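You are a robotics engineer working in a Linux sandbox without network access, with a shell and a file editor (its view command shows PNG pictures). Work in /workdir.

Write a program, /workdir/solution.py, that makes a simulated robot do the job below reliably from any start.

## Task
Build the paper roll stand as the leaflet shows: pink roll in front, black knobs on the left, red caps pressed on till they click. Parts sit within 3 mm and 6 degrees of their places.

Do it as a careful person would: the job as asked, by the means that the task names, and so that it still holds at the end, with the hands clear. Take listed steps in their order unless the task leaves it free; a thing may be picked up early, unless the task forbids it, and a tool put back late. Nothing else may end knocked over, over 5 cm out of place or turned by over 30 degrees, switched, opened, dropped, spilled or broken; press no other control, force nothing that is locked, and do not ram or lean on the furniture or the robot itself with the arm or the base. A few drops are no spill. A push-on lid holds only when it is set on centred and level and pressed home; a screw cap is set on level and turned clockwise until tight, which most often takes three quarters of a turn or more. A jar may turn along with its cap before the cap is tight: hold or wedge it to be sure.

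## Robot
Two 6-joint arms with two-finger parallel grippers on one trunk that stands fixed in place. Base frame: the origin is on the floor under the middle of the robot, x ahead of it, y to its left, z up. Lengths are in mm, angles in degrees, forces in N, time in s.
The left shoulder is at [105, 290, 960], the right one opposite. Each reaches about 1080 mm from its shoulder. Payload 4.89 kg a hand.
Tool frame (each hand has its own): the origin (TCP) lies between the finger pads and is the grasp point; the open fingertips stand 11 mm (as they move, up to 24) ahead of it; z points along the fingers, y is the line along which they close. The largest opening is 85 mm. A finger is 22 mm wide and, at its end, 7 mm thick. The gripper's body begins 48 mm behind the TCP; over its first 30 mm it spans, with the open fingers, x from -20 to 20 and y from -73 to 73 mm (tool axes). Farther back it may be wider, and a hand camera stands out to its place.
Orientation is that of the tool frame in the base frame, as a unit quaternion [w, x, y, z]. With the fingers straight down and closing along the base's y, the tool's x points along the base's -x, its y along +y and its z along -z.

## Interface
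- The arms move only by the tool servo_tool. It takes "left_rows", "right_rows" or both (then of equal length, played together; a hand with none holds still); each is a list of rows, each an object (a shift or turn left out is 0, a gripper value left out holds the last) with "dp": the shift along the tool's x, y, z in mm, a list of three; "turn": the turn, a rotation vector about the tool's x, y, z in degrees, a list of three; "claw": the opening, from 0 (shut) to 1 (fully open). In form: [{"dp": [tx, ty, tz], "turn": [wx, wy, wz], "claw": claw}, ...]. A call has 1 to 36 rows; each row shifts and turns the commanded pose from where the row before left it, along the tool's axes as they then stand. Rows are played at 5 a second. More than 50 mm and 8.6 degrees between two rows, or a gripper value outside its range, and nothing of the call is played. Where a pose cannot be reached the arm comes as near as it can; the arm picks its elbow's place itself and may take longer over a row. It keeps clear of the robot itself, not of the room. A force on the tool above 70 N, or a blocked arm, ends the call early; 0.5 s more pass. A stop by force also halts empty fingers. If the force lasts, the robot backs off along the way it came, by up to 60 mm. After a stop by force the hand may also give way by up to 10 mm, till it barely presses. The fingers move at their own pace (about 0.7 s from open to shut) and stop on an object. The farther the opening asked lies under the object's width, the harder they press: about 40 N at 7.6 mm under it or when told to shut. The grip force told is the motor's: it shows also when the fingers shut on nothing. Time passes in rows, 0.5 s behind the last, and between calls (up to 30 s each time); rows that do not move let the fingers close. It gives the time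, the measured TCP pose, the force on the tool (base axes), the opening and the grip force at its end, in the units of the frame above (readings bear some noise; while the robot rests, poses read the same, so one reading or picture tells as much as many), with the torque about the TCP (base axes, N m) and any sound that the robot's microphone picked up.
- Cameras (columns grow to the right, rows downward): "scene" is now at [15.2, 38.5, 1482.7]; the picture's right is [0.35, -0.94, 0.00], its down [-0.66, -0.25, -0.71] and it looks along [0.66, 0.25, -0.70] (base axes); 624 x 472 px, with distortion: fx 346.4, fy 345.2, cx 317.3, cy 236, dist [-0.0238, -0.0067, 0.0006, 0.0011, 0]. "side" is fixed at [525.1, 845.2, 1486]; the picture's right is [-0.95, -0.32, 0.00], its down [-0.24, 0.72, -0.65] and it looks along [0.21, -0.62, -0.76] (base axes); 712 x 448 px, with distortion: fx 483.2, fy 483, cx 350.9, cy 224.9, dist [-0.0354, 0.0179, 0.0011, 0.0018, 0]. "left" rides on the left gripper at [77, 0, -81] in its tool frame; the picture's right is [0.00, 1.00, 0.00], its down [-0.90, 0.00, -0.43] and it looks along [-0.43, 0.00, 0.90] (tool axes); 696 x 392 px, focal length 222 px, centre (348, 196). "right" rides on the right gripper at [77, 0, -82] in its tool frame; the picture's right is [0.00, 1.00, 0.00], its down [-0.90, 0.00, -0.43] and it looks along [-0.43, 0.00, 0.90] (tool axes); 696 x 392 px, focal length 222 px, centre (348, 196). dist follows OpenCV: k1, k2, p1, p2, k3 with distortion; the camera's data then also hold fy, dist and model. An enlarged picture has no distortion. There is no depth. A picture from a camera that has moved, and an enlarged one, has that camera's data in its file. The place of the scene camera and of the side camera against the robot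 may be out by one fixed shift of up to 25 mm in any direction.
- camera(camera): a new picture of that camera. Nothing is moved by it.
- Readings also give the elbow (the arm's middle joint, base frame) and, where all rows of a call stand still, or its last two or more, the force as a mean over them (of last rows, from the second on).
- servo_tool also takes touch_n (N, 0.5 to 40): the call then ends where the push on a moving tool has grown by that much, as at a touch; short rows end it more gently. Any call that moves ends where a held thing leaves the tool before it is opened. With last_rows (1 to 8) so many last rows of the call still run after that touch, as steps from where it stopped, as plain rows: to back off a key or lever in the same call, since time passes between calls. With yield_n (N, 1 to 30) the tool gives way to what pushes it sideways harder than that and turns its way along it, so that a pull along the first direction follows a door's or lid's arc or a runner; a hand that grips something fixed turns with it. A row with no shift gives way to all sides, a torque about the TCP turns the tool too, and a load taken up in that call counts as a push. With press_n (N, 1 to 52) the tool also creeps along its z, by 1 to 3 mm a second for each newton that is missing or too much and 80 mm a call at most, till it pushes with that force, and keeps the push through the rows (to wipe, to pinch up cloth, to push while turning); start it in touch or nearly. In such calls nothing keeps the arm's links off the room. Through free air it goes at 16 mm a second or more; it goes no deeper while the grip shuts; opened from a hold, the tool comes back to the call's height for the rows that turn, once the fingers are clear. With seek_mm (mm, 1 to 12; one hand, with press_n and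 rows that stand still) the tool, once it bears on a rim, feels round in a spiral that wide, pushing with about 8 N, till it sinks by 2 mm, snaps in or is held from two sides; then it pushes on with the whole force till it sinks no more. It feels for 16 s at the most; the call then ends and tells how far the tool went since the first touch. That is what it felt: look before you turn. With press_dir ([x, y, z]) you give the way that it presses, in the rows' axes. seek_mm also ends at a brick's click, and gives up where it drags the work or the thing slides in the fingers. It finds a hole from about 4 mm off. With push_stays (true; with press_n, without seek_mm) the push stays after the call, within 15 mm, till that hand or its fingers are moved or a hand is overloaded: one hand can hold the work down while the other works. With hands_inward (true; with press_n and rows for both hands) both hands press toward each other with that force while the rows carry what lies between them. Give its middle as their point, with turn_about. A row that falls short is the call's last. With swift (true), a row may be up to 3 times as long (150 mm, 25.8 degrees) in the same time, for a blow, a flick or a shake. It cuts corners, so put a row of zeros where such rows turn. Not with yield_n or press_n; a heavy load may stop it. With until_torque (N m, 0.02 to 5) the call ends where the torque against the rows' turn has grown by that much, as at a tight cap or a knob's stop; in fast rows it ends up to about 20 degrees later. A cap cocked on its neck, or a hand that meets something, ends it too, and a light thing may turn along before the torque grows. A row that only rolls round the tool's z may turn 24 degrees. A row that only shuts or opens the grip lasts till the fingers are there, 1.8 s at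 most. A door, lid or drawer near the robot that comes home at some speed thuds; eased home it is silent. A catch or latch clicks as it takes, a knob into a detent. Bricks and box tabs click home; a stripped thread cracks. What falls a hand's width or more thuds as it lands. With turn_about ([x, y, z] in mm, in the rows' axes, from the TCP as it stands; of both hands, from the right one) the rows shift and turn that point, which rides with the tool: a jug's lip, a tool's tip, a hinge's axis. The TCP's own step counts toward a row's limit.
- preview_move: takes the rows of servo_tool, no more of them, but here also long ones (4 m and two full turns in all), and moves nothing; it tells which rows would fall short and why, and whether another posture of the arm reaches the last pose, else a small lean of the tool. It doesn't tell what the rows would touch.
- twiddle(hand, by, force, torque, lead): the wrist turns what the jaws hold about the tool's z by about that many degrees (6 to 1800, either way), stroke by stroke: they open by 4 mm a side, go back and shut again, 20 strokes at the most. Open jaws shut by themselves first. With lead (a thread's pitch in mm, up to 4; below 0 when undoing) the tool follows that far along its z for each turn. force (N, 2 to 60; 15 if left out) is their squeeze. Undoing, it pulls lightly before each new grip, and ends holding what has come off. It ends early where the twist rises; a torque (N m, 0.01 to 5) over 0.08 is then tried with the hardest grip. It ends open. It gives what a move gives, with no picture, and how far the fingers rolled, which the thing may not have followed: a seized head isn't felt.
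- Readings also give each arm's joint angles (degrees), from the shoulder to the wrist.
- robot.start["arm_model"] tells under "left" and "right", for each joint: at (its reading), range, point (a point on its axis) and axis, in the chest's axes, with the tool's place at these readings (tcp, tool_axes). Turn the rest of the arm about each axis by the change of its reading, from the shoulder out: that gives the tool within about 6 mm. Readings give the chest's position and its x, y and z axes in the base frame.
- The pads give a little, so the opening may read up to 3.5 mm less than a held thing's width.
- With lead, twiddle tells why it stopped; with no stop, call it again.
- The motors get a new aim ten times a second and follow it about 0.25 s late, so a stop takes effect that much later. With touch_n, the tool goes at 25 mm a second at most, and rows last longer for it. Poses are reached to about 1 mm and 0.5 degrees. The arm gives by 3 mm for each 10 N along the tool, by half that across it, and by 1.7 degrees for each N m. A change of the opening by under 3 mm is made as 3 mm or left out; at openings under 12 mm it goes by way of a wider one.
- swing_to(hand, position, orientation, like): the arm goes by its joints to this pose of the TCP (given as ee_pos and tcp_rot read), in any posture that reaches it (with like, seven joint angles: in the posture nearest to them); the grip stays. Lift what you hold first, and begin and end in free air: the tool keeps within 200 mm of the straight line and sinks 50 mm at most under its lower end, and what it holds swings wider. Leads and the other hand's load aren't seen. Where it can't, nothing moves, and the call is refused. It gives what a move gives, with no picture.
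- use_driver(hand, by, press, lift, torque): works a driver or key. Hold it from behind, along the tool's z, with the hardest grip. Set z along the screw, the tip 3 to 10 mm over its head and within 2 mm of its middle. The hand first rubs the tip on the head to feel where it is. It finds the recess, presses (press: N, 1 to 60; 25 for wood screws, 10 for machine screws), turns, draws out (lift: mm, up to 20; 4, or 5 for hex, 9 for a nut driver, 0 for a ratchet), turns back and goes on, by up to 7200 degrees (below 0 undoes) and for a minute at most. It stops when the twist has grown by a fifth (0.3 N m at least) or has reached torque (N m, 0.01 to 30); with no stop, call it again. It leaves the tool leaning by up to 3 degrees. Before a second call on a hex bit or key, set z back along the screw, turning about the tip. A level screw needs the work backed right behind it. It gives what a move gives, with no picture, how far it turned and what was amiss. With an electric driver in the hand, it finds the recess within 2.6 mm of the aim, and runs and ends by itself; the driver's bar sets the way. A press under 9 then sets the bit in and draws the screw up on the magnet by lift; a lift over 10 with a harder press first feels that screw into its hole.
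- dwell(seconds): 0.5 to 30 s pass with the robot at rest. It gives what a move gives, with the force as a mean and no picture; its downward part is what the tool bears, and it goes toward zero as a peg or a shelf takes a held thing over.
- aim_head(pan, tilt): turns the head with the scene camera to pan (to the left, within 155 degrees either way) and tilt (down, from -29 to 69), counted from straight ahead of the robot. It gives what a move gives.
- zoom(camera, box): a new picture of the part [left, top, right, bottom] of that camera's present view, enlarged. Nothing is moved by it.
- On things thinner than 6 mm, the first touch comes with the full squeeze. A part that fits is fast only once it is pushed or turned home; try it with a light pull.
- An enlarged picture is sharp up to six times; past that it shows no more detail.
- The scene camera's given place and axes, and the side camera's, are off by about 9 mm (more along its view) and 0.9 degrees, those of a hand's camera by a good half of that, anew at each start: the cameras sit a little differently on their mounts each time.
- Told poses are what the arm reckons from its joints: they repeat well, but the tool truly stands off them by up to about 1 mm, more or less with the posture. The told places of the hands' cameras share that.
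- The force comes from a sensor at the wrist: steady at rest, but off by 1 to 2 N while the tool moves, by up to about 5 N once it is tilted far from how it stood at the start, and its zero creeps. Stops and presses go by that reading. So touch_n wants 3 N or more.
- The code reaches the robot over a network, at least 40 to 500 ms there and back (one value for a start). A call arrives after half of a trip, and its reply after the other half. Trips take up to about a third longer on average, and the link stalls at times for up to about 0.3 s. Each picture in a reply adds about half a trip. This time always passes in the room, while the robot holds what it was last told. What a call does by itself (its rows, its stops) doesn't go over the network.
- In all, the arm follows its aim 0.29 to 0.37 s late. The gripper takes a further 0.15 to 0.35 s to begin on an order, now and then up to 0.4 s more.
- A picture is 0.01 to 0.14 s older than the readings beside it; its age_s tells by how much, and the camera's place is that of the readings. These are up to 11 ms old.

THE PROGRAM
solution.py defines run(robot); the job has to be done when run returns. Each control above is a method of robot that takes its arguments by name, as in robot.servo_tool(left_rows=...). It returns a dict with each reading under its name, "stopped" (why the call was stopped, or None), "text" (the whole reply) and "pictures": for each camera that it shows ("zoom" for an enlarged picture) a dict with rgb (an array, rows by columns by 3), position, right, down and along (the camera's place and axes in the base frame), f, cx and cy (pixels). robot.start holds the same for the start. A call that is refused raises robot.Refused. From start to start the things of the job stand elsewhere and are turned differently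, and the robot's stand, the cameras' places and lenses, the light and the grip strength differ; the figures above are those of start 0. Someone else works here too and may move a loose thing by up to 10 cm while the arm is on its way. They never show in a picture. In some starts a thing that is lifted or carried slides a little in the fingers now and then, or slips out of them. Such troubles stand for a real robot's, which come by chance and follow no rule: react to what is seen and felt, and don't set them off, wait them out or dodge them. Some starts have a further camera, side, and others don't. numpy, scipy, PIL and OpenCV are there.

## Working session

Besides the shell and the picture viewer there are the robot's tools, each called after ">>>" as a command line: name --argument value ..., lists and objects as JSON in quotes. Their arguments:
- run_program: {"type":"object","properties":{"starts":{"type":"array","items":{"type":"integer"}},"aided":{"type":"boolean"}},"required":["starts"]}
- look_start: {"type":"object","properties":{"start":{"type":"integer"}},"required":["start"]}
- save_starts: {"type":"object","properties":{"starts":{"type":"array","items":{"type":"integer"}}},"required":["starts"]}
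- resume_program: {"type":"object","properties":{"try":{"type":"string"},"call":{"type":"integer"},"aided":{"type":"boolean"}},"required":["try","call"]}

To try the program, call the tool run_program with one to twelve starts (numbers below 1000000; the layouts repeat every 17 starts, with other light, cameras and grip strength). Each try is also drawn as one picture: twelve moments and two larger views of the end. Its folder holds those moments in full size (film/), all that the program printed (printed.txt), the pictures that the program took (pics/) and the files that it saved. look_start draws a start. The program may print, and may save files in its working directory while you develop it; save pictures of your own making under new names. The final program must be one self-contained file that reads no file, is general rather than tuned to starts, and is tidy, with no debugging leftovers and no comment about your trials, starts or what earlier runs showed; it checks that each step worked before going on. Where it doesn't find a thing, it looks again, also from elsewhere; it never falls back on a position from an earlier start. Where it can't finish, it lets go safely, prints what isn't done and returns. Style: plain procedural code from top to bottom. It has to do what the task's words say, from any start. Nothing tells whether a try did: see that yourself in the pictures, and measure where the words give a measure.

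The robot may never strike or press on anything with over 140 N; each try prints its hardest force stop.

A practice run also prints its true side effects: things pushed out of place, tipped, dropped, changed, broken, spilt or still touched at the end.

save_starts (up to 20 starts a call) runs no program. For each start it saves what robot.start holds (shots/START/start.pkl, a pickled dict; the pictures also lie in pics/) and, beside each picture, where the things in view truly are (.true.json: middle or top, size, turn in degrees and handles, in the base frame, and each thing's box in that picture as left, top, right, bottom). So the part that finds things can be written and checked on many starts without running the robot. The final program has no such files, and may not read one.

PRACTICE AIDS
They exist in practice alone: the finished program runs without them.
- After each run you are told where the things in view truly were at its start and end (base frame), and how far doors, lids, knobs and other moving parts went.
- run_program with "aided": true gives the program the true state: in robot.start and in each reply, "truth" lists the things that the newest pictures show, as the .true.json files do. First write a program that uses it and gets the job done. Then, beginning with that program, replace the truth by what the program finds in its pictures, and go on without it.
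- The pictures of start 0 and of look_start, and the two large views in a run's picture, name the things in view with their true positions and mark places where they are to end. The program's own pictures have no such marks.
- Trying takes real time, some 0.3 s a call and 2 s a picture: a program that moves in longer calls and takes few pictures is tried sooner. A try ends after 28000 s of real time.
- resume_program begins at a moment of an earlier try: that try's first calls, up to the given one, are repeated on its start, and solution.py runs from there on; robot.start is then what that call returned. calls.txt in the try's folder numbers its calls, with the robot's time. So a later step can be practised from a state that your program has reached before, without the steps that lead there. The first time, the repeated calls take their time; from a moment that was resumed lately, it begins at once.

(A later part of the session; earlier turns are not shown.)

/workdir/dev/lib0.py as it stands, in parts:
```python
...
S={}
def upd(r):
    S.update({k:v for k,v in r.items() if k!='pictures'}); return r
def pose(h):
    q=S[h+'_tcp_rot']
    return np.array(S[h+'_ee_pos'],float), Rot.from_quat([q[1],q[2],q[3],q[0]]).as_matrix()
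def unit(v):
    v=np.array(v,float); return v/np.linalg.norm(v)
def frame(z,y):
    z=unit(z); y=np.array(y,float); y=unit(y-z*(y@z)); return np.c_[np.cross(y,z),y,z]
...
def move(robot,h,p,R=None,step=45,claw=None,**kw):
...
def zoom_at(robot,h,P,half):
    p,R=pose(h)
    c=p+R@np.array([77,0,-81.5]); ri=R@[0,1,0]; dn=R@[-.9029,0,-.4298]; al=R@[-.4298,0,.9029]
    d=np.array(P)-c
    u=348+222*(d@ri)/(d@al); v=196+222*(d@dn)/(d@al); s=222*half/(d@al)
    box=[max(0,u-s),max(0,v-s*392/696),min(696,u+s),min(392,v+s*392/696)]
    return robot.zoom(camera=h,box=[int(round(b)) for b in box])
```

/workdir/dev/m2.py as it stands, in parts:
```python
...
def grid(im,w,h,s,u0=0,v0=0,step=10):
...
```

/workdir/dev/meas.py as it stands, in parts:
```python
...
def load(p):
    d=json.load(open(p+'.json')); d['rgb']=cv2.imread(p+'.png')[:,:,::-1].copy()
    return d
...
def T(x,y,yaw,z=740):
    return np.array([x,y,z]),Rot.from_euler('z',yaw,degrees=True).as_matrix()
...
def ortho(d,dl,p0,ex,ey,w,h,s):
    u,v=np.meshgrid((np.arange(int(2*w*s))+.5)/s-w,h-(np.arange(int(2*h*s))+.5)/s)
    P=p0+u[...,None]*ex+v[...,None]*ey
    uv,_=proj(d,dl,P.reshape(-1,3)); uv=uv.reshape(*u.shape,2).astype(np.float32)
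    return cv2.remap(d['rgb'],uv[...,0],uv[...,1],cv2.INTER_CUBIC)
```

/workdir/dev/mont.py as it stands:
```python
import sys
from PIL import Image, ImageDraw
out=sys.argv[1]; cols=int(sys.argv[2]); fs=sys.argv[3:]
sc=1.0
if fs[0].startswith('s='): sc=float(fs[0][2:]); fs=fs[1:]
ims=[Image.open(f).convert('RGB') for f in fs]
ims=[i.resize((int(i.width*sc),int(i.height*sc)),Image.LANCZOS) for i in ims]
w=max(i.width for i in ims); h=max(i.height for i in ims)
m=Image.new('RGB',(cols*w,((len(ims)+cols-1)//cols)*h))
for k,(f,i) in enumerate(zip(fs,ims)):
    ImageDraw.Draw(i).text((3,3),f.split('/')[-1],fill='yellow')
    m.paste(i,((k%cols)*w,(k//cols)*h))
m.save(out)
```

View /workdir/pics/a.png

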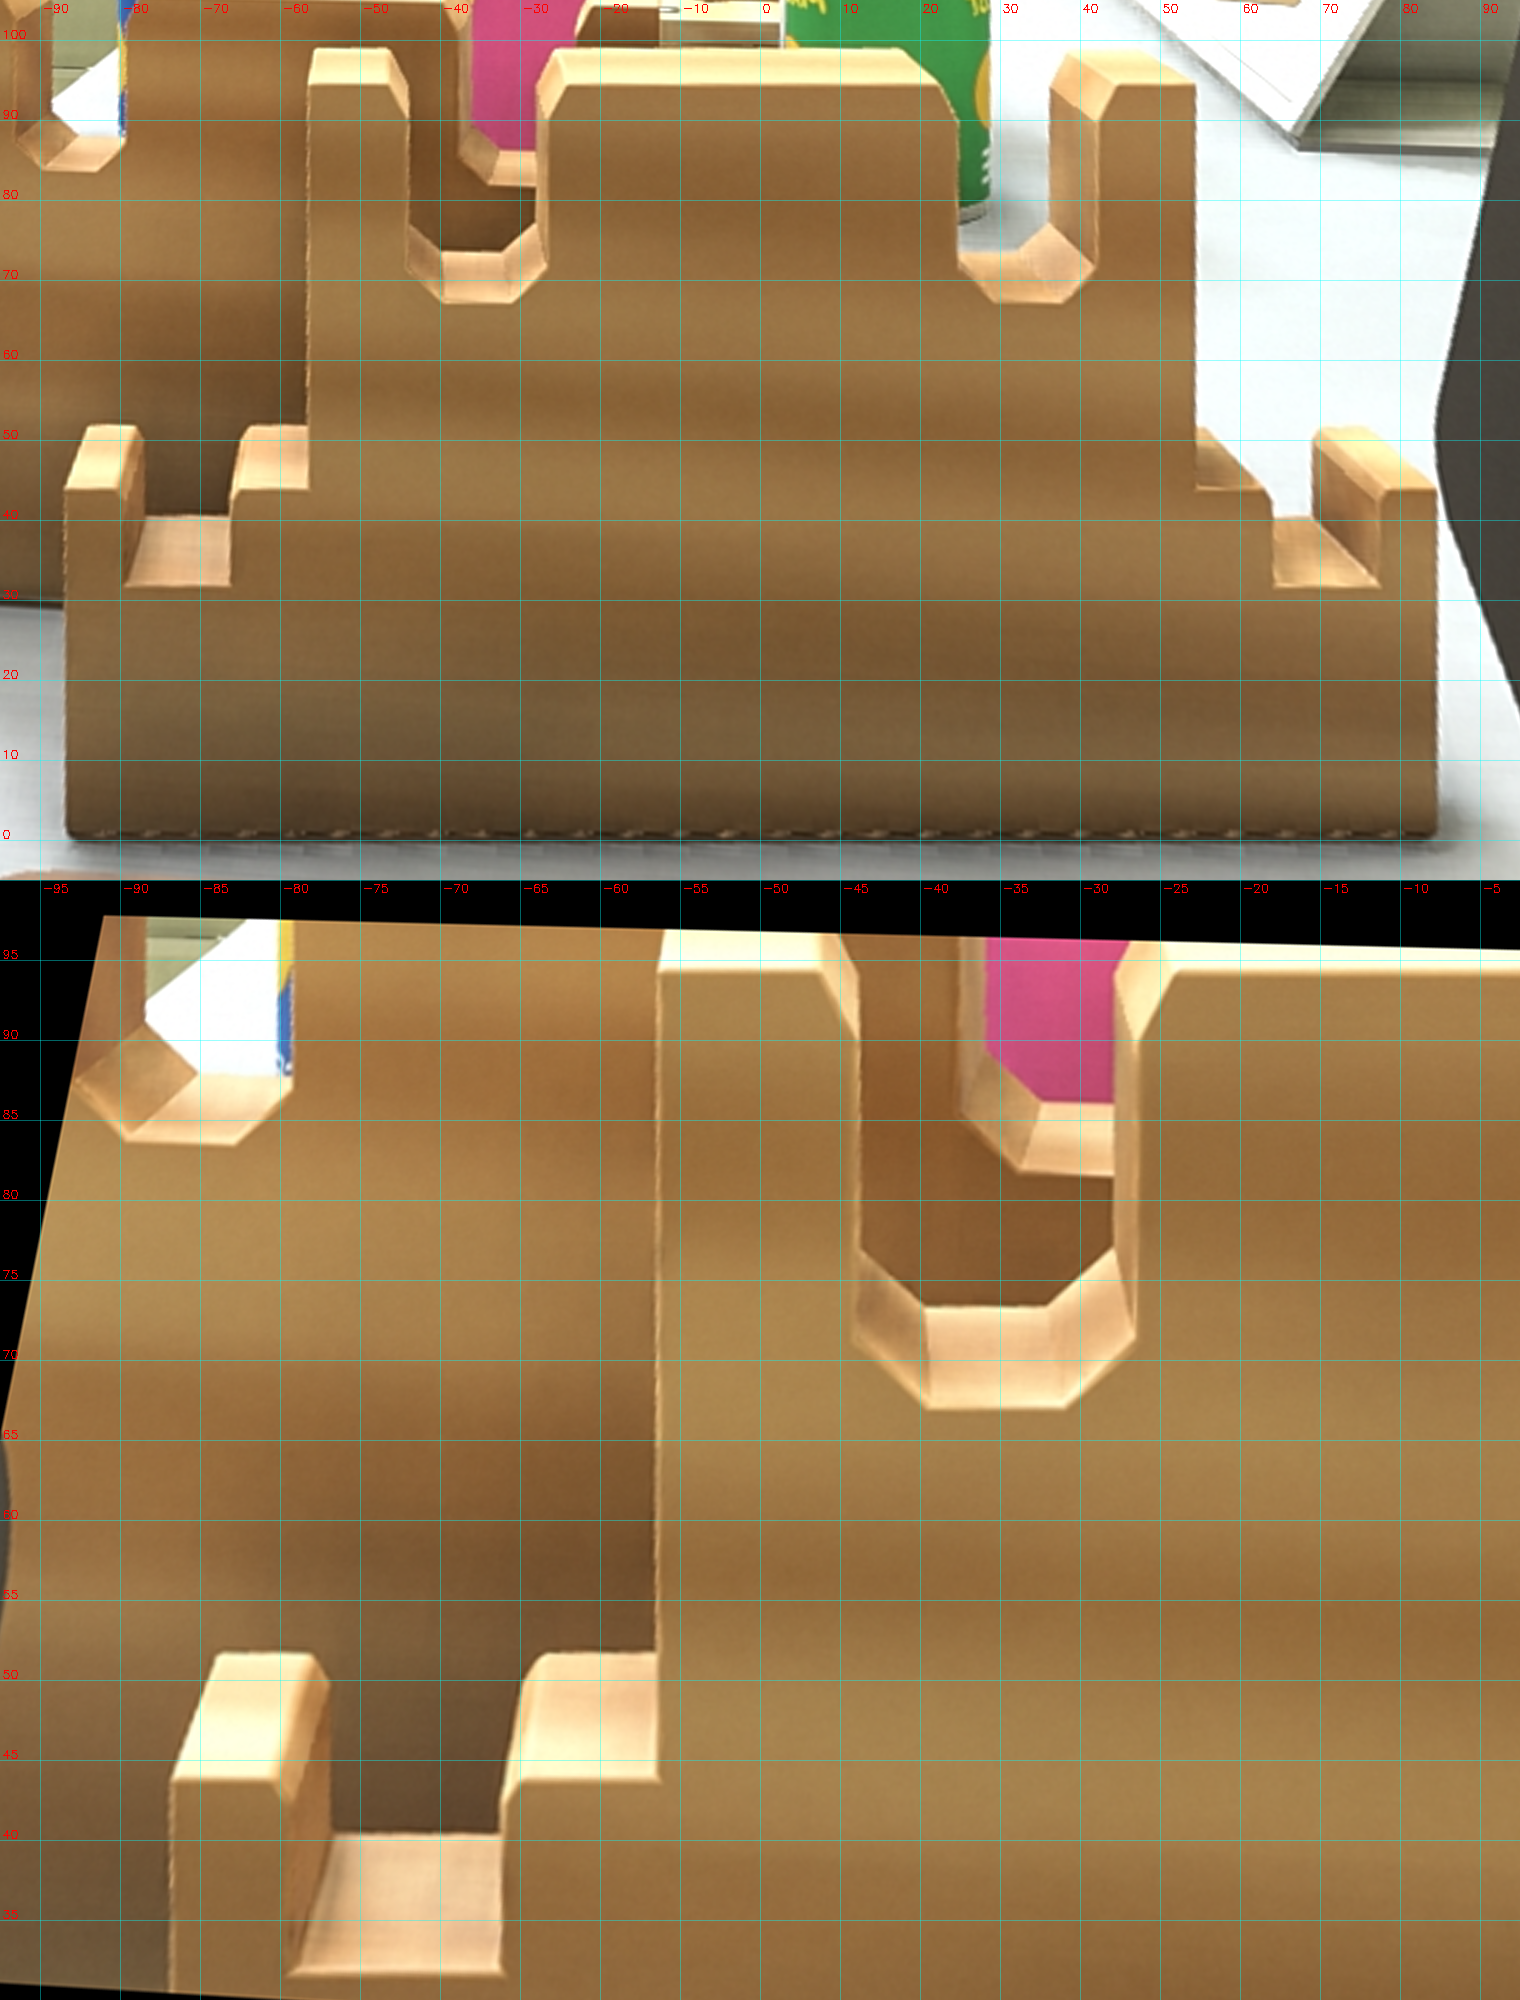

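View /workdir/pics/b.png

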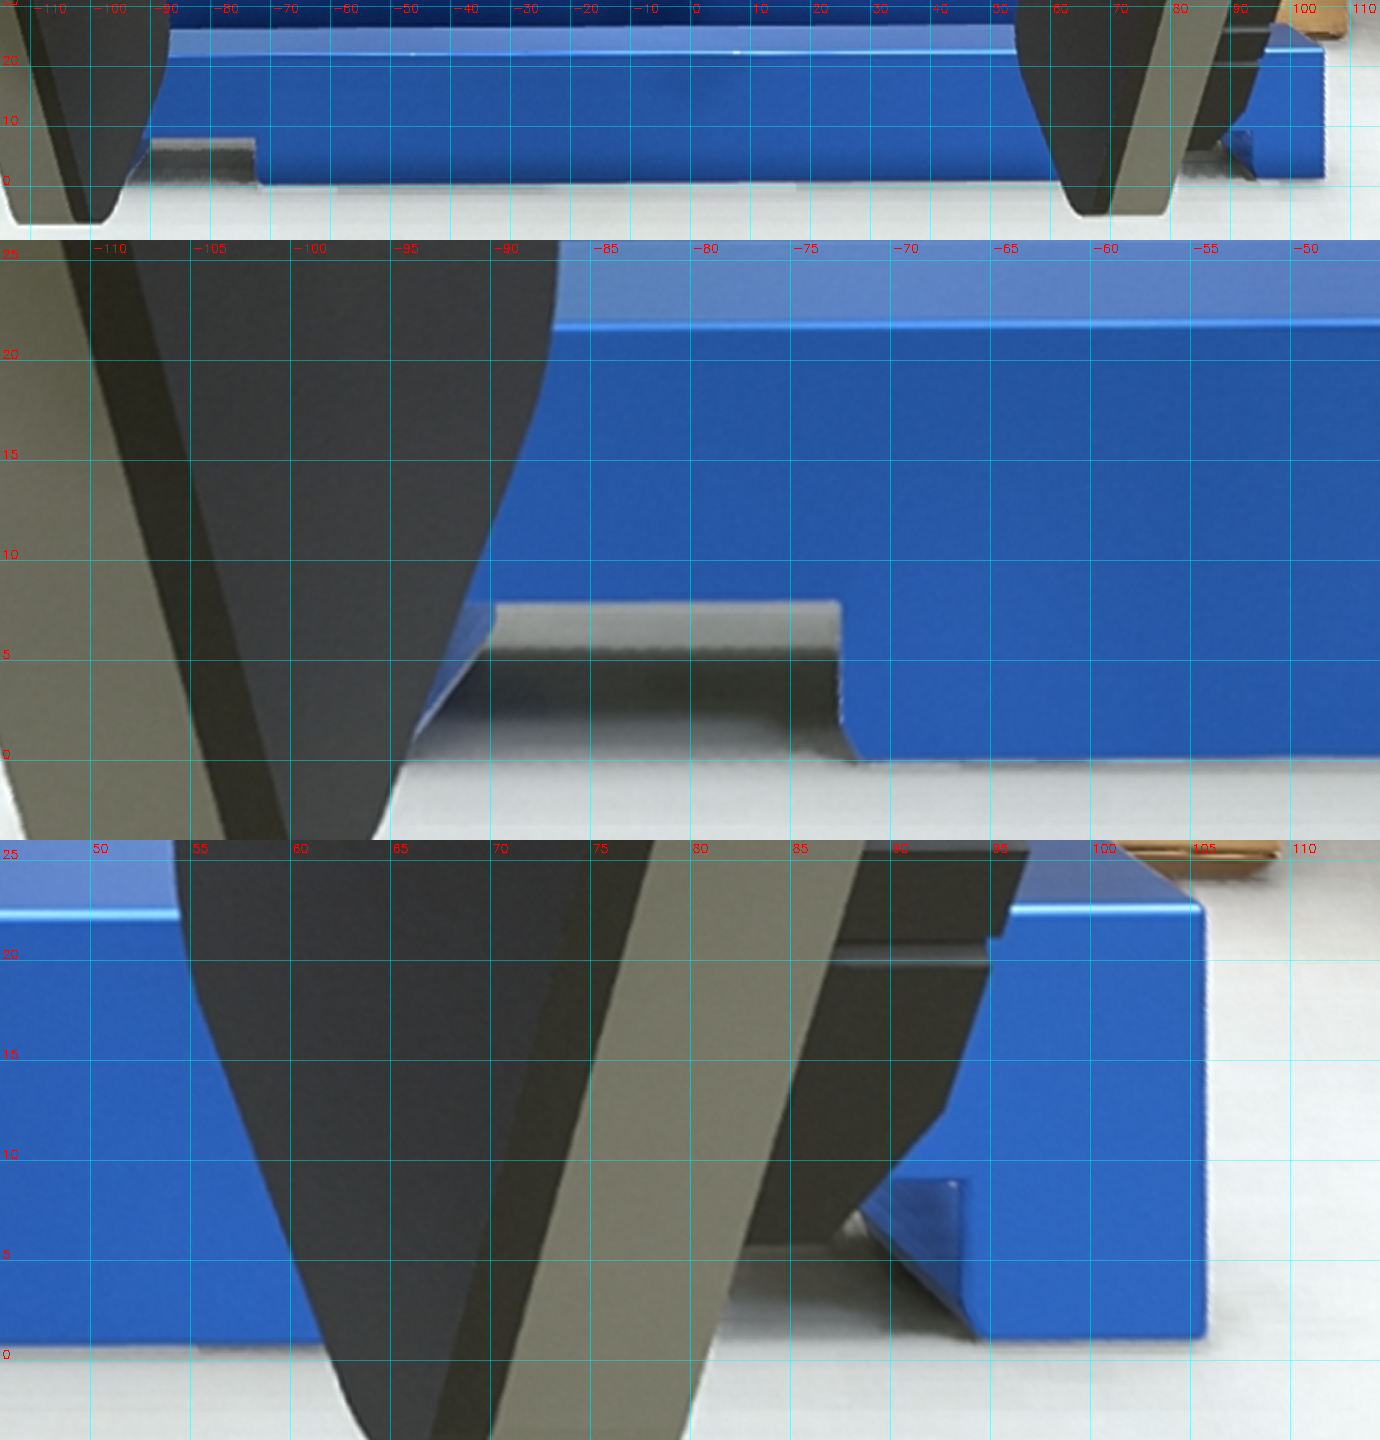

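```bash
cd /workdir/dev; cat > m3.py <<'E'
from meas import *
P='../runs/003_start0/pics/'
x=np.load('x0.npy');dl=x[:6]
exec(open('m2.py').read().split('# side near')[0].split('dl=x[:6]')[1])
Z=np.array([0,0,1.])
d=load(P+'021_zoom')
a=np.radians(99.4);ex=np.array([np.cos(a),np.sin(a),0]);ey=np.cross(Z,ex)
im=grid(ortho(d,dl,np.array([675,507,762.]),ex,ey,125,50,5),125,50,5)
d=load(P+'024_zoom')
a=np.radians(-24);ax=np.array([np.cos(a),np.sin(a),0]);ey=np.cross(Z,ax)
im2=grid(ortho(d,dl,np.array([880,499,775.])-70*ax,-ey,Z,31.25,31.25,10),31.25,31.25,10,step=5)
d=load(P+'007_zoom')
p,R=T(*x[6:9])
im3=grid(ortho(d,dl,p+R@[-83,85.44,12],R[:,0],Z,31.25,31.25,10),31.25,31.25,10,0,12,step=5)
cv2.imwrite('../pics/a.png',np.vstack([im,np.hstack([im2,im3])])[:,:,::-1])
E
python m3.py
```

```text
(no output)
```

View /workdir/pics/a.png

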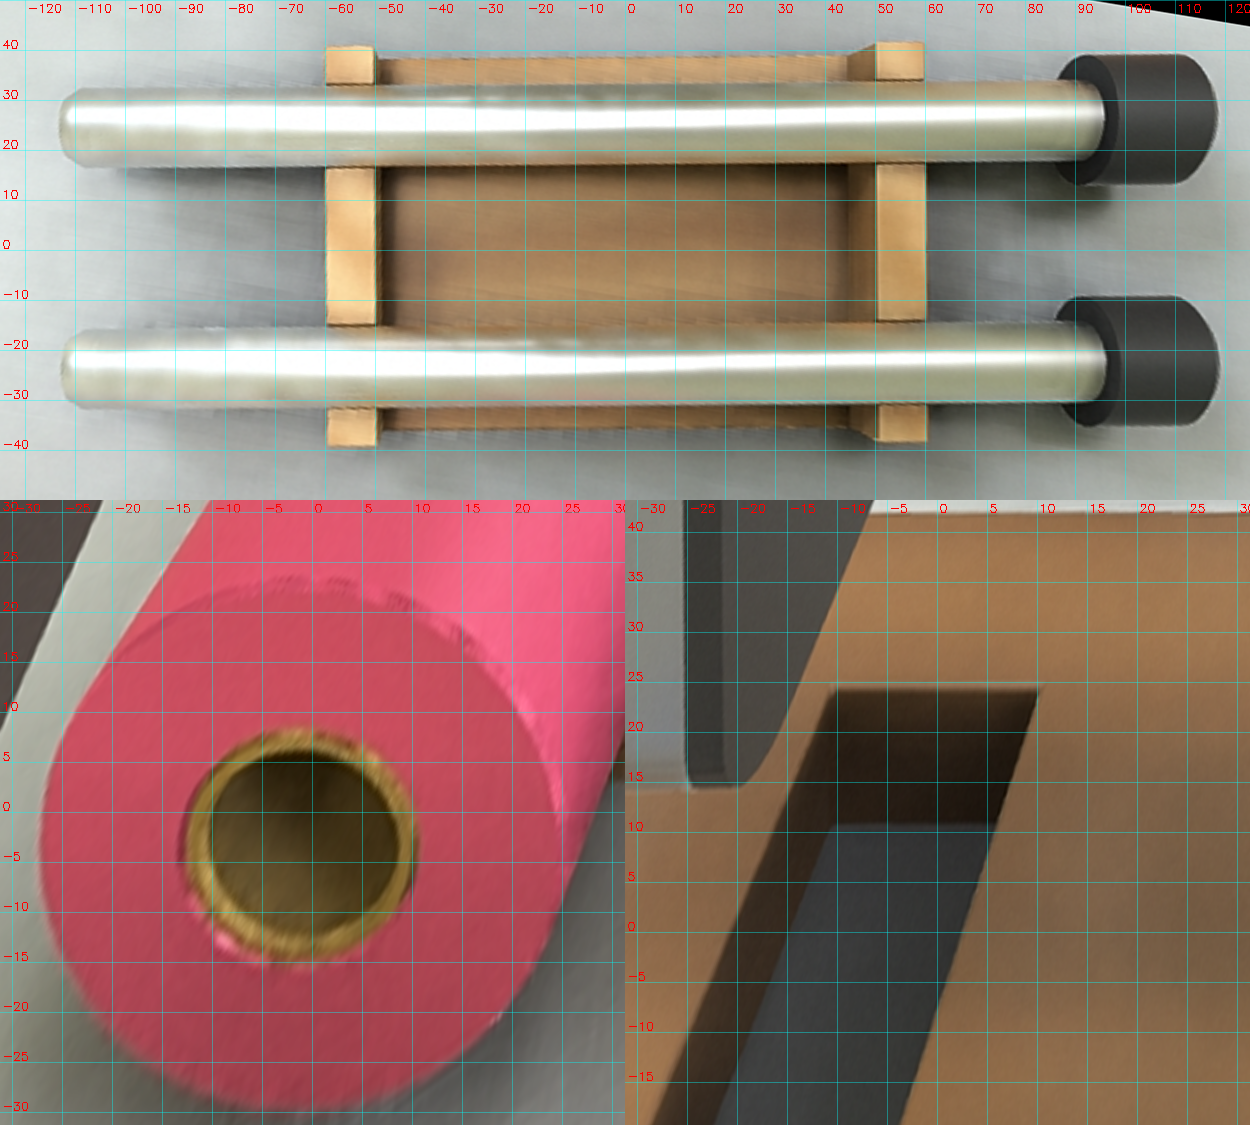

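```bash
cd /workdir; cat dev/lib0.py > solution.py; cat >> solution.py <<'E'
def run(robot):
    upd(robot.start)
    R0=Rot.from_euler('z',-91.1,degrees=True).as_matrix(); p0=np.array([818.7,214.9,740])
    D=frame([0,0,-1],-R0[:,0])
    g=p0+R0@[-104.2,0,0]
    move(robot,'left',g+[0,0,150],D,claw=34/85)
    for i in range(3):
        r=upd(robot.dwell(seconds=0.5)); print(r['left_ee_pos'],r['left_tcp_rot'],r['left_force'],r['left_gripper_width'])
    move(robot,'left',g+[0,0,50],D)
    robot.camera(camera='left')
    r=move(robot,'left',g+[0,0,15],D,step=5,touch_n=5); print(r['text'])
    robot.camera(camera='left')
    p,_=pose('left')
    move(robot,'left',p+[0,0,3],D)
    r=move(robot,'left',p+[0,0,3],D,claw=0); print(r['left_grip_force'])
    robot.camera(camera='left')
    q=p+[0,0,3]
    for k in range(1,6):
        r=move(robot,'left',q+[0,-6*k,0],D,step=3); print(r['left_wrist_torque'],r['left_grip_force'])
    for k in range(4,-1,-1):
        r=move(robot,'left',q+[0,-6*k,0],D,step=3); print(r['left_wrist_torque'],r['left_grip_force'])
    for k in range(1,4):
        r=move(robot,'left',q+[6*k,0,0],D,step=3); print(r['left_wrist_torque'],r['left_grip_force'])
    robot.camera(camera='left')
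    for k in range(1,6):
        r=move(robot,'left',q+[18,0,4*k],D,step=3); print(r['left_wrist_torque'],r['left_grip_force'])
    robot.camera(camera='left')
    move(robot,'left',q+[18,0,2],D,step=3)
    move(robot,'left',q+[18,0,2],D,claw=.4)
    move(robot,'left',q+[18,0,150],D)
    robot.camera(camera='left')
E
```

```text
(no output)
```

>>> run_program --starts '[0]'

```text
start 0: the program ran to its end; ended at 39 s after 35 calls; force stops 0; side effects: none; picture: runs/004_start0/film.png
truly, at the start (base frame, mm): roll stand base middle [820.0, 215.0, 752.0], turned -91.0 degrees; slotted side middle [798.0, 38.0, 787.0], turned -98.0 degrees; notched bar middle [661.0, 184.0, 751.0], turned -91.0 degrees; slotted side middle [732.0, -10.0, 787.0], turned -90.0 degrees; notched bar middle [692.0, 220.0, 751.0], turned -90.0 degrees; pink bag paper roll middle [880.0, 499.0, 775.0], turned -114.0 degrees; spindle middle [652.0, 503.0, 762.0], turned 9.0 degrees; brown bag paper roll middle [849.0, 431.0, 775.0], turned -114.0 degrees; spindle middle [699.0, 511.0, 762.0], turned -170.0 degrees; spindle cap middle [680.0, -65.0, 751.0], turned -75.0 degrees; spindle cap middle [860.0, -48.0, 751.0], turned 64.0 degrees; blue sleeve middle [667.0, -245.0, 774.0], turned -90.0 degrees; spindle rest middle [675.0, 507.0, 751.0], turned 10.0 degrees; pink sleeve middle [755.0, -245.0, 774.0], turned -90.0 degrees; plain tube middle [667.0, -330.0, 787.0], turned -90.0 degrees; plain tube middle [755.0, -330.0, 787.0], turned -90.0 degrees
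truly, at the end (base frame, mm): roll stand base middle [838.0, 215.0, 752.0], turned -91.0 degrees; slotted side middle [798.0, 38.0, 787.0], turned -98.0 degrees; notched bar middle [661.0, 184.0, 751.0], turned -91.0 degrees; slotted side middle [732.0, -10.0, 787.0], turned -90.0 degrees; notched bar middle [692.0, 220.0, 751.0], turned -90.0 degrees; pink bag paper roll middle [880.0, 499.0, 775.0], turned -114.0 degrees; spindle middle [652.0, 503.0, 762.0], turned 9.0 degrees; brown bag paper roll middle [849.0, 431.0, 775.0], turned -114.0 degrees; spindle middle [699.0, 511.0, 762.0], turned -170.0 degrees; spindle cap middle [680.0, -65.0, 751.0], turned -75.0 degrees; spindle cap middle [860.0, -48.0, 751.0], turned 64.0 degrees; roll cradle middle [865.0, 465.0, 750.0], turned -114.0 degrees; paper roll stand leaflet middle [1077.0, 161.0, 873.0], turned -96.0 degrees; spindle rest middle [675.0, 507.0, 751.0], turned 10.0 degrees; blue sleeve middle [667.0, -245.0, 774.0], turned -90.0 degrees; pink sleeve middle [755.0, -245.0, 774.0], turned -90.0 degrees
[-2.0, 9.4, 2.0] w 21.6 None t 12.8
[0.16, 0.1, -0.23] 39.7
move left [820.9 307.  776.2] -> [820.7 307.5 776.4] ang 0.3 F [-1.4, 9.8, 1.9] w 21.6 None t 14.3
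[0.16, 0.01, -0.02] 39.5
move left [820.9 301.  776.2] -> [820.9 301.2 776.2] ang 0.13 F [-0.7, 9.7, 2.6] w 21.6 None t 15.6
[0.2, 0.01, 0.12] 39.6
move left [820.9 295.  776.2] -> [820.7 294.4 776.4] ang 0.17 F [-0.8, 9.2, 1.3] w 21.6 None t 16.9
[0.16, 0.02, 0.09] 39.5
move left [820.9 289.  776.2] -> [820.9 289.4 776.1] ang 0.17 F [-1.1, 10.2, 2.6] w 21.6 None t 17.9
[0.14, 0.09, -0.01] 40.1
move left [820.9 295.  776.2] -> [820.9 289.6 776.1] ang 0.26 F [-1.4, -2.7, 1.8] w 21.6 None t 19.0
[0.16, -0.01, 0.02] 39.9
move left [820.9 301.  776.2] -> [820.6 298.1 775.9] ang 0.79 F [-0.8, -10.0, 3.0] w 21.6 None t 20.5
[0.09, 0.12, 0.07] 39.9
move left [820.9 307.  776.2] -> [820.6 306.6 775.8] ang 0.45 F [-0.6, -9.7, 2.9] w 21.6 None t 21.8
[-0.14, -0.06, -0.01] 40.2
move left [820.9 313.  776.2] -> [820.5 313.9 775.9] ang 0.37 F [-2.1, -8.2, 0.8] w 21.6 None t 23.1
[-0.13, 0.15, -0.1] 39.9
move left [820.9 319.  776.2] -> [821.1 318.9 775.9] ang 0.45 F [-0.8, -9.1, 1.2] w 21.6 None t 24.1
[-0.02, 0.18, -0.11] 39.5
move left [826.9 319.  776.2] -> [825.2 320.9 775.8] ang 0.84 F [-4.6, -2.2, -0.4] w 21.6 None t 25.2
[-0.15, 0.02, -0.49] 39.8
move left [832.9 319.  776.2] -> [832.7 321.3 775.7] ang 0.92 F [-8.4, 1.1, 0.3] w 21.6 None t 26.5
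[-0.03, 0.17, -0.83] 39.9
move left [838.9 319.  776.2] -> [839.4 319.6 775.8] ang 0.23 F [-6.7, 2.7, -0.9] w 21.6 None t 27.8
[0.06, 0.14, -0.89] 39.7
move left [838.9 319.  780.2] -> [839.  318.3 777.4] ang 0.72 F [-3.8, 0.7, -7.4] w 21.6 None t 29.0
[0.13, 0.06, -0.72] 39.3
move left [838.9 319.  784.2] -> [839.5 318.3 783.5] ang 0.63 F [-1.6, -1.8, -9.6] w 21.6 None t 30.3
[0.47, 0.33, -0.32] 39.8
move left [838.9 319.  788.2] -> [840.5 319.7 790. ] ang 0.51 F [-0.1, -2.3, -9.9] w 22.1 None t 31.4
[0.51, 0.07, -0.13] 39.7
move left [838.9 319.  792.2] -> [839.  319.5 792.4] ang 0.57 F [1.6, 1.0, -9.5] w 22.1 None t 32.2
[0.47, -0.03, 0.06] 39.6
move left [838.9 319.  796.2] -> [838.9 318.8 796.2] ang 0.44 F [1.7, 1.5, -9.4] w 22.3 None t 33.3
[0.64, 0.0, 0.21] 39.8
move left [838.9 319.  778.2] -> [840.  319.6 779.3] ang 0.61 F [1.9, 4.0, -6.4] w 21.6 None t 35.5
move left [838.9 319.  778.2] -> [837.3 317.3 780.1] ang 0.75 F [0.4, -0.1, -0.2] w 34.4 None t 37.0
move left [838.9 319.  926.2] -> [838.6 319.4 926.3] ang 0.43 F [0.3, -0.5, -0.5] w 34.4 None t 38.5
```

```bash
cd /workdir; cat runs/004_start0/printed.txt | grep -v '^right\|^chest'; python dev/mont.py pics/a.png 2 $(ls runs/004_start0/pics/*left.png | tail -6)
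```

```text
move left [820.7 319.1 890. ] -> [820.4 319.2 889.6] ang 0.23 F [-0.6, 0.1, 0.0] w 34.4 None t 2.5
[820.6, 319.5, 890.0] [0.002, 0.01, 1.0, 0.002] [0.1, -0.2, 0.1] 34.4
[820.6, 319.5, 890.0] [0.002, 0.01, 1.0, 0.002] [0.4, -0.4, 0.1] 34.4
[820.6, 319.5, 890.0] [0.002, 0.01, 1.0, 0.002] [0.0, -0.2, 0.1] 34.4
move left [820.7 319.1 790. ] -> [821.  318.6 790.1] ang 0.23 F [0.3, 0.3, -0.1] w 34.4 None t 7.0
move left [820.7 319.1 755. ] -> [820.9 319.  773.2] ang 0.26 F [-0.4, 0.1, 1.0] w 34.4 stopped in row 6 (left hand): the force on the tool changed by as much as was asked; the commanded pose now lies on the row's line, as far along as the tool got t 8.9
t: 8.9
left_ee_pos: [820.9, 319.0, 773.2]
left_tcp_rot: [-0.002, 0.01, 1.0, -0.001]
left_force: [-0.4, 0.1, 1.0]
left_wrist_torque: [0.0, 0.01, 0.0]
left_gripper_width: 34.4
left_grip_force: 0.1
left_joint angles: [-2.5, 50.6, 0.0, 72.6, 122.9, 89.9, -3.6]
left_elbow: [388.0, 428.1, 1230.0]
left joints allow a turn about the tool's z of: [170.0, -170.0]
head pan, tilt: [20.8, 44.8]
stopped in row 6 (left hand): the force on the tool changed by as much as was asked; the commanded pose now lies on the row's line, as far along as the tool got
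move left [820.9 319.  776.2] -> [820.7 319.1 776.3] ang 0.23 F [0.1, -0.1, -0.4] w 34.4 None t 9.9
move left [820.9 319.  776.2] -> [820.7 319.1 776.4] ang 0.37 F [0.5, 0.2, -0.3] w 21.6 None t 11.4
39.9
move left [820.9 313.  776.2] -> [821.1 316.3 776.5] ang 0.22 F [-2.0, 9.4, 2.0] w 21.6 None t 12.8
[0.16, 0.1, -0.23] 39.7
move left [820.9 307.  776.2] -> [820.7 307.5 776.4] ang 0.3 F [-1.4, 9.8, 1.9] w 21.6 None t 14.3
[0.16, 0.01, -0.02] 39.5
move left [820.9 301.  776.2] -> [820.9 301.2 776.2] ang 0.13 F [-0.7, 9.7, 2.6] w 21.6 None t 15.6
[0.2, 0.01, 0.12] 39.6
move left [820.9 295.  776.2] -> [820.7 294.4 776.4] ang 0.17 F [-0.8, 9.2, 1.3] w 21.6 None t 16.9
[0.16, 0.02, 0.09] 39.5
move left [820.9 289.  776.2] -> [820.9 289.4 776.1] ang 0.17 F [-1.1, 10.2, 2.6] w 21.6 None t 17.9
[0.14, 0.09, -0.01] 40.1
move left [820.9 295.  776.2] -> [820.9 289.6 776.1] ang 0.26 F [-1.4, -2.7, 1.8] w 21.6 None t 19.0
[0.16, -0.01, 0.02] 39.9
move left [820.9 301.  776.2] -> [820.6 298.1 775.9] ang 0.79 F [-0.8, -10.0, 3.0] w 21.6 None t 20.5
[0.09, 0.12, 0.07] 39.9
move left [820.9 307.  776.2] -> [820.6 306.6 775.8] ang 0.45 F [-0.6, -9.7, 2.9] w 21.6 None t 21.8
[-0.14, -0.06, -0.01] 40.2
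move left [820.9 313.  776.2] -> [820.5 313.9 775.9] ang 0.37 F [-2.1, -8.2, 0.8] w 21.6 None t 23.1
[-0.13, 0.15, -0.1] 39.9
move left [820.9 319.  776.2] -> [821.1 318.9 775.9] ang 0.45 F [-0.8, -9.1, 1.2] w 21.6 None t 24.1
[-0.02, 0.18, -0.11] 39.5
move left [826.9 319.  776.2] -> [825.2 320.9 775.8] ang 0.84 F [-4.6, -2.2, -0.4] w 21.6 None t 25.2
[-0.15, 0.02, -0.49] 39.8
move left [832.9 319.  776.2] -> [832.7 321.3 775.7] ang 0.92 F [-8.4, 1.1, 0.3] w 21.6 None t 26.5
[-0.03, 0.17, -0.83] 39.9
move left [838.9 319.  776.2] -> [839.4 319.6 775.8] ang 0.23 F [-6.7, 2.7, -0.9] w 21.6 None t 27.8
[0.06, 0.14, -0.89] 39.7
move left [838.9 319.  780.2] -> [839.  318.3 777.4] ang 0.72 F [-3.8, 0.7, -7.4] w 21.6 None t 29.0
[0.13, 0.06, -0.72] 39.3
move left [838.9 319.  784.2] -> [839.5 318.3 783.5] ang 0.63 F [-1.6, -1.8, -9.6] w 21.6 None t 30.3
[0.47, 0.33, -0.32] 39.8
move left [838.9 319.  788.2] -> [840.5 319.7 790. ] ang 0.51 F [-0.1, -2.3, -9.9] w 22.1 None t 31.4
[0.51, 0.07, -0.13] 39.7
move left [838.9 319.  792.2] -> [839.  319.5 792.4] ang 0.57 F [1.6, 1.0, -9.5] w 22.1 None t 32.2
[0.47, -0.03, 0.06] 39.6
move left [838.9 319.  796.2] -> [838.9 318.8 796.2] ang 0.44 F [1.7, 1.5, -9.4] w 22.3 None t 33.3
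[0.64, 0.0, 0.21] 39.8
move left [838.9 319.  778.2] -> [840.  319.6 779.3] ang 0.61 F [1.9, 4.0, -6.4] w 21.6 None t 35.5
move left [838.9 319.  778.2] -> [837.3 317.3 780.1] ang 0.75 F [0.4, -0.1, -0.2] w 34.4 None t 37.0
move left [838.9 319.  926.2] -> [838.6 319.4 926.3] ang 0.43 F [0.3, -0.5, -0.5] w 34.4 None t 38.5
```

View /workdir/pics/a.png

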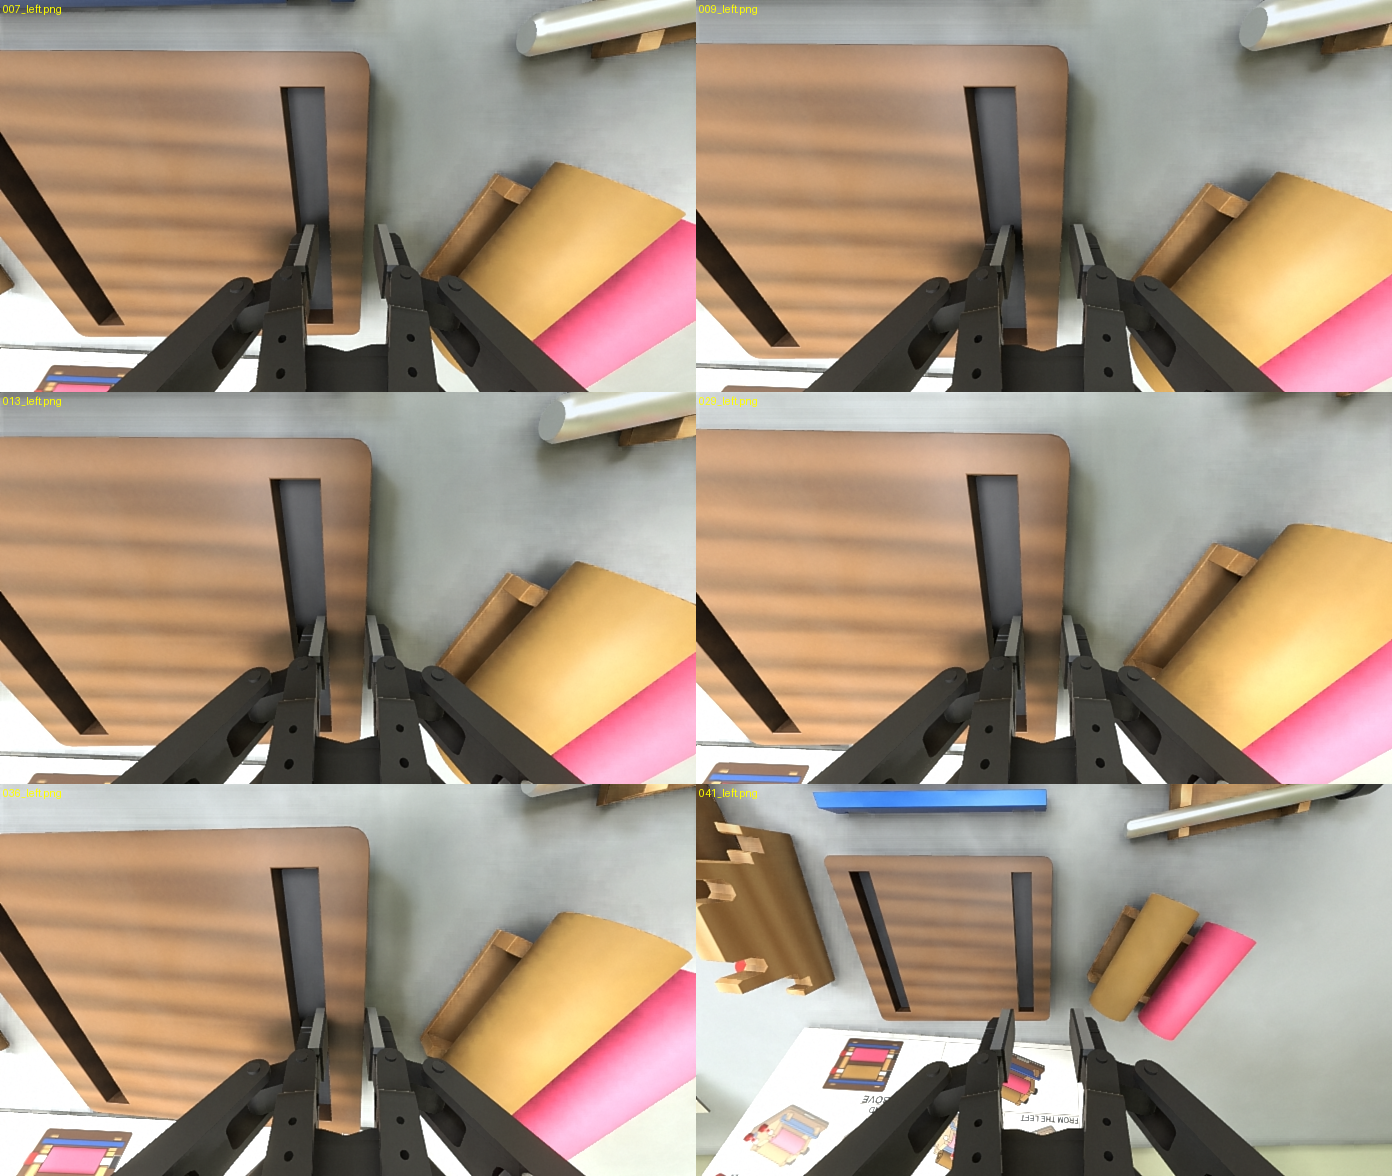

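```bash
cd /workdir; cat dev/lib0.py > solution.py; cat >> solution.py <<'E'
def szoom(robot,P,half):
    c=robot.camera(camera='scene')['pictures']['scene']
    d=np.array(P)-c['position'];z=d@c['along'];u=c['cx']+c['f']*(d@c['right'])/z;v=c['cy']+c['f']*(d@c['down'])/z;s=c['f']*half/z
    return robot.zoom(camera='scene',box=[int(u-s),int(v-s*.756),int(u+s),int(v+s*.756)])
def run(robot):
    upd(robot.start)
    T={t['name']:t for t in robot.start['truth']}
    b=np.array(T['roll stand base']['centre'])
    log=[]
    def shot(h,r): log.append((h,dict(S),list(r['pictures'].values())[0]))
    for h in ('left','right'):
        p,R=pose(h)
        if h=='right':
            move(robot,'left',[450,520,1100],frame([0,0,-1],[0,1,0]))
        views=[([-60,0,170],[0,0,-1],0),([-30,60,170],[0,0,-1],-80),([-30,-60,170],[0,0,-1],80),([-150,0,130],[.45,0,-1],0),([-20,0,300],[0,0,-1],0),([-40,0,170],[0,0,-1],-150)] if h=='left' else [([-170,-150,170],[.4,.4,-1],40),([-200,-100,170],[.4,.3,-1],-40),([-120,-170,170],[.4,.4,-1],120),([-170,-150,280],[.4,.4,-1],40),([-130,-120,130],[.5,.4,-1],-100)]
        for off,z,a in views:
            a=np.radians(a)
            move(robot,h,b+off,frame(z,[-np.sin(a),np.cos(a),0]))
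            move(robot,h,b+off,frame(z,[-np.sin(a),np.cos(a),0]))
            shot(h,robot.camera(camera=h))
            shot(h,zoom_at(robot,h,b,220))
        move(robot,h,[620,100 if h=='left' else -100,1000],frame([0,0,-1],[0,1,0]))
        shot(h,robot.zoom(camera=h,box=[188,212,508,392]))
    pickle.dump(log,open('cal.pkl','wb'))
    if b[0]>850: return
    c=np.array([15,38,1483.]); P=np.array([520,-40,1000.]); v=unit(P-c); side=unit(np.cross(v,[0,0,1])); dn=np.cross(v,side)
    if dn[2]>0: dn=-dn
    for y,cl in((side,1),(side,.62),(side,.25),(v,.25)):
        move(robot,'right',P+dn*60,frame(dn,-y if y is side else y),claw=cl)
        upd(robot.dwell(seconds=1)); print(S['right_gripper_width'])
        shot('g',szoom(robot,P,190))
    pickle.dump(log,open('cal.pkl','wb'))
E
```

```text
(no output)
```

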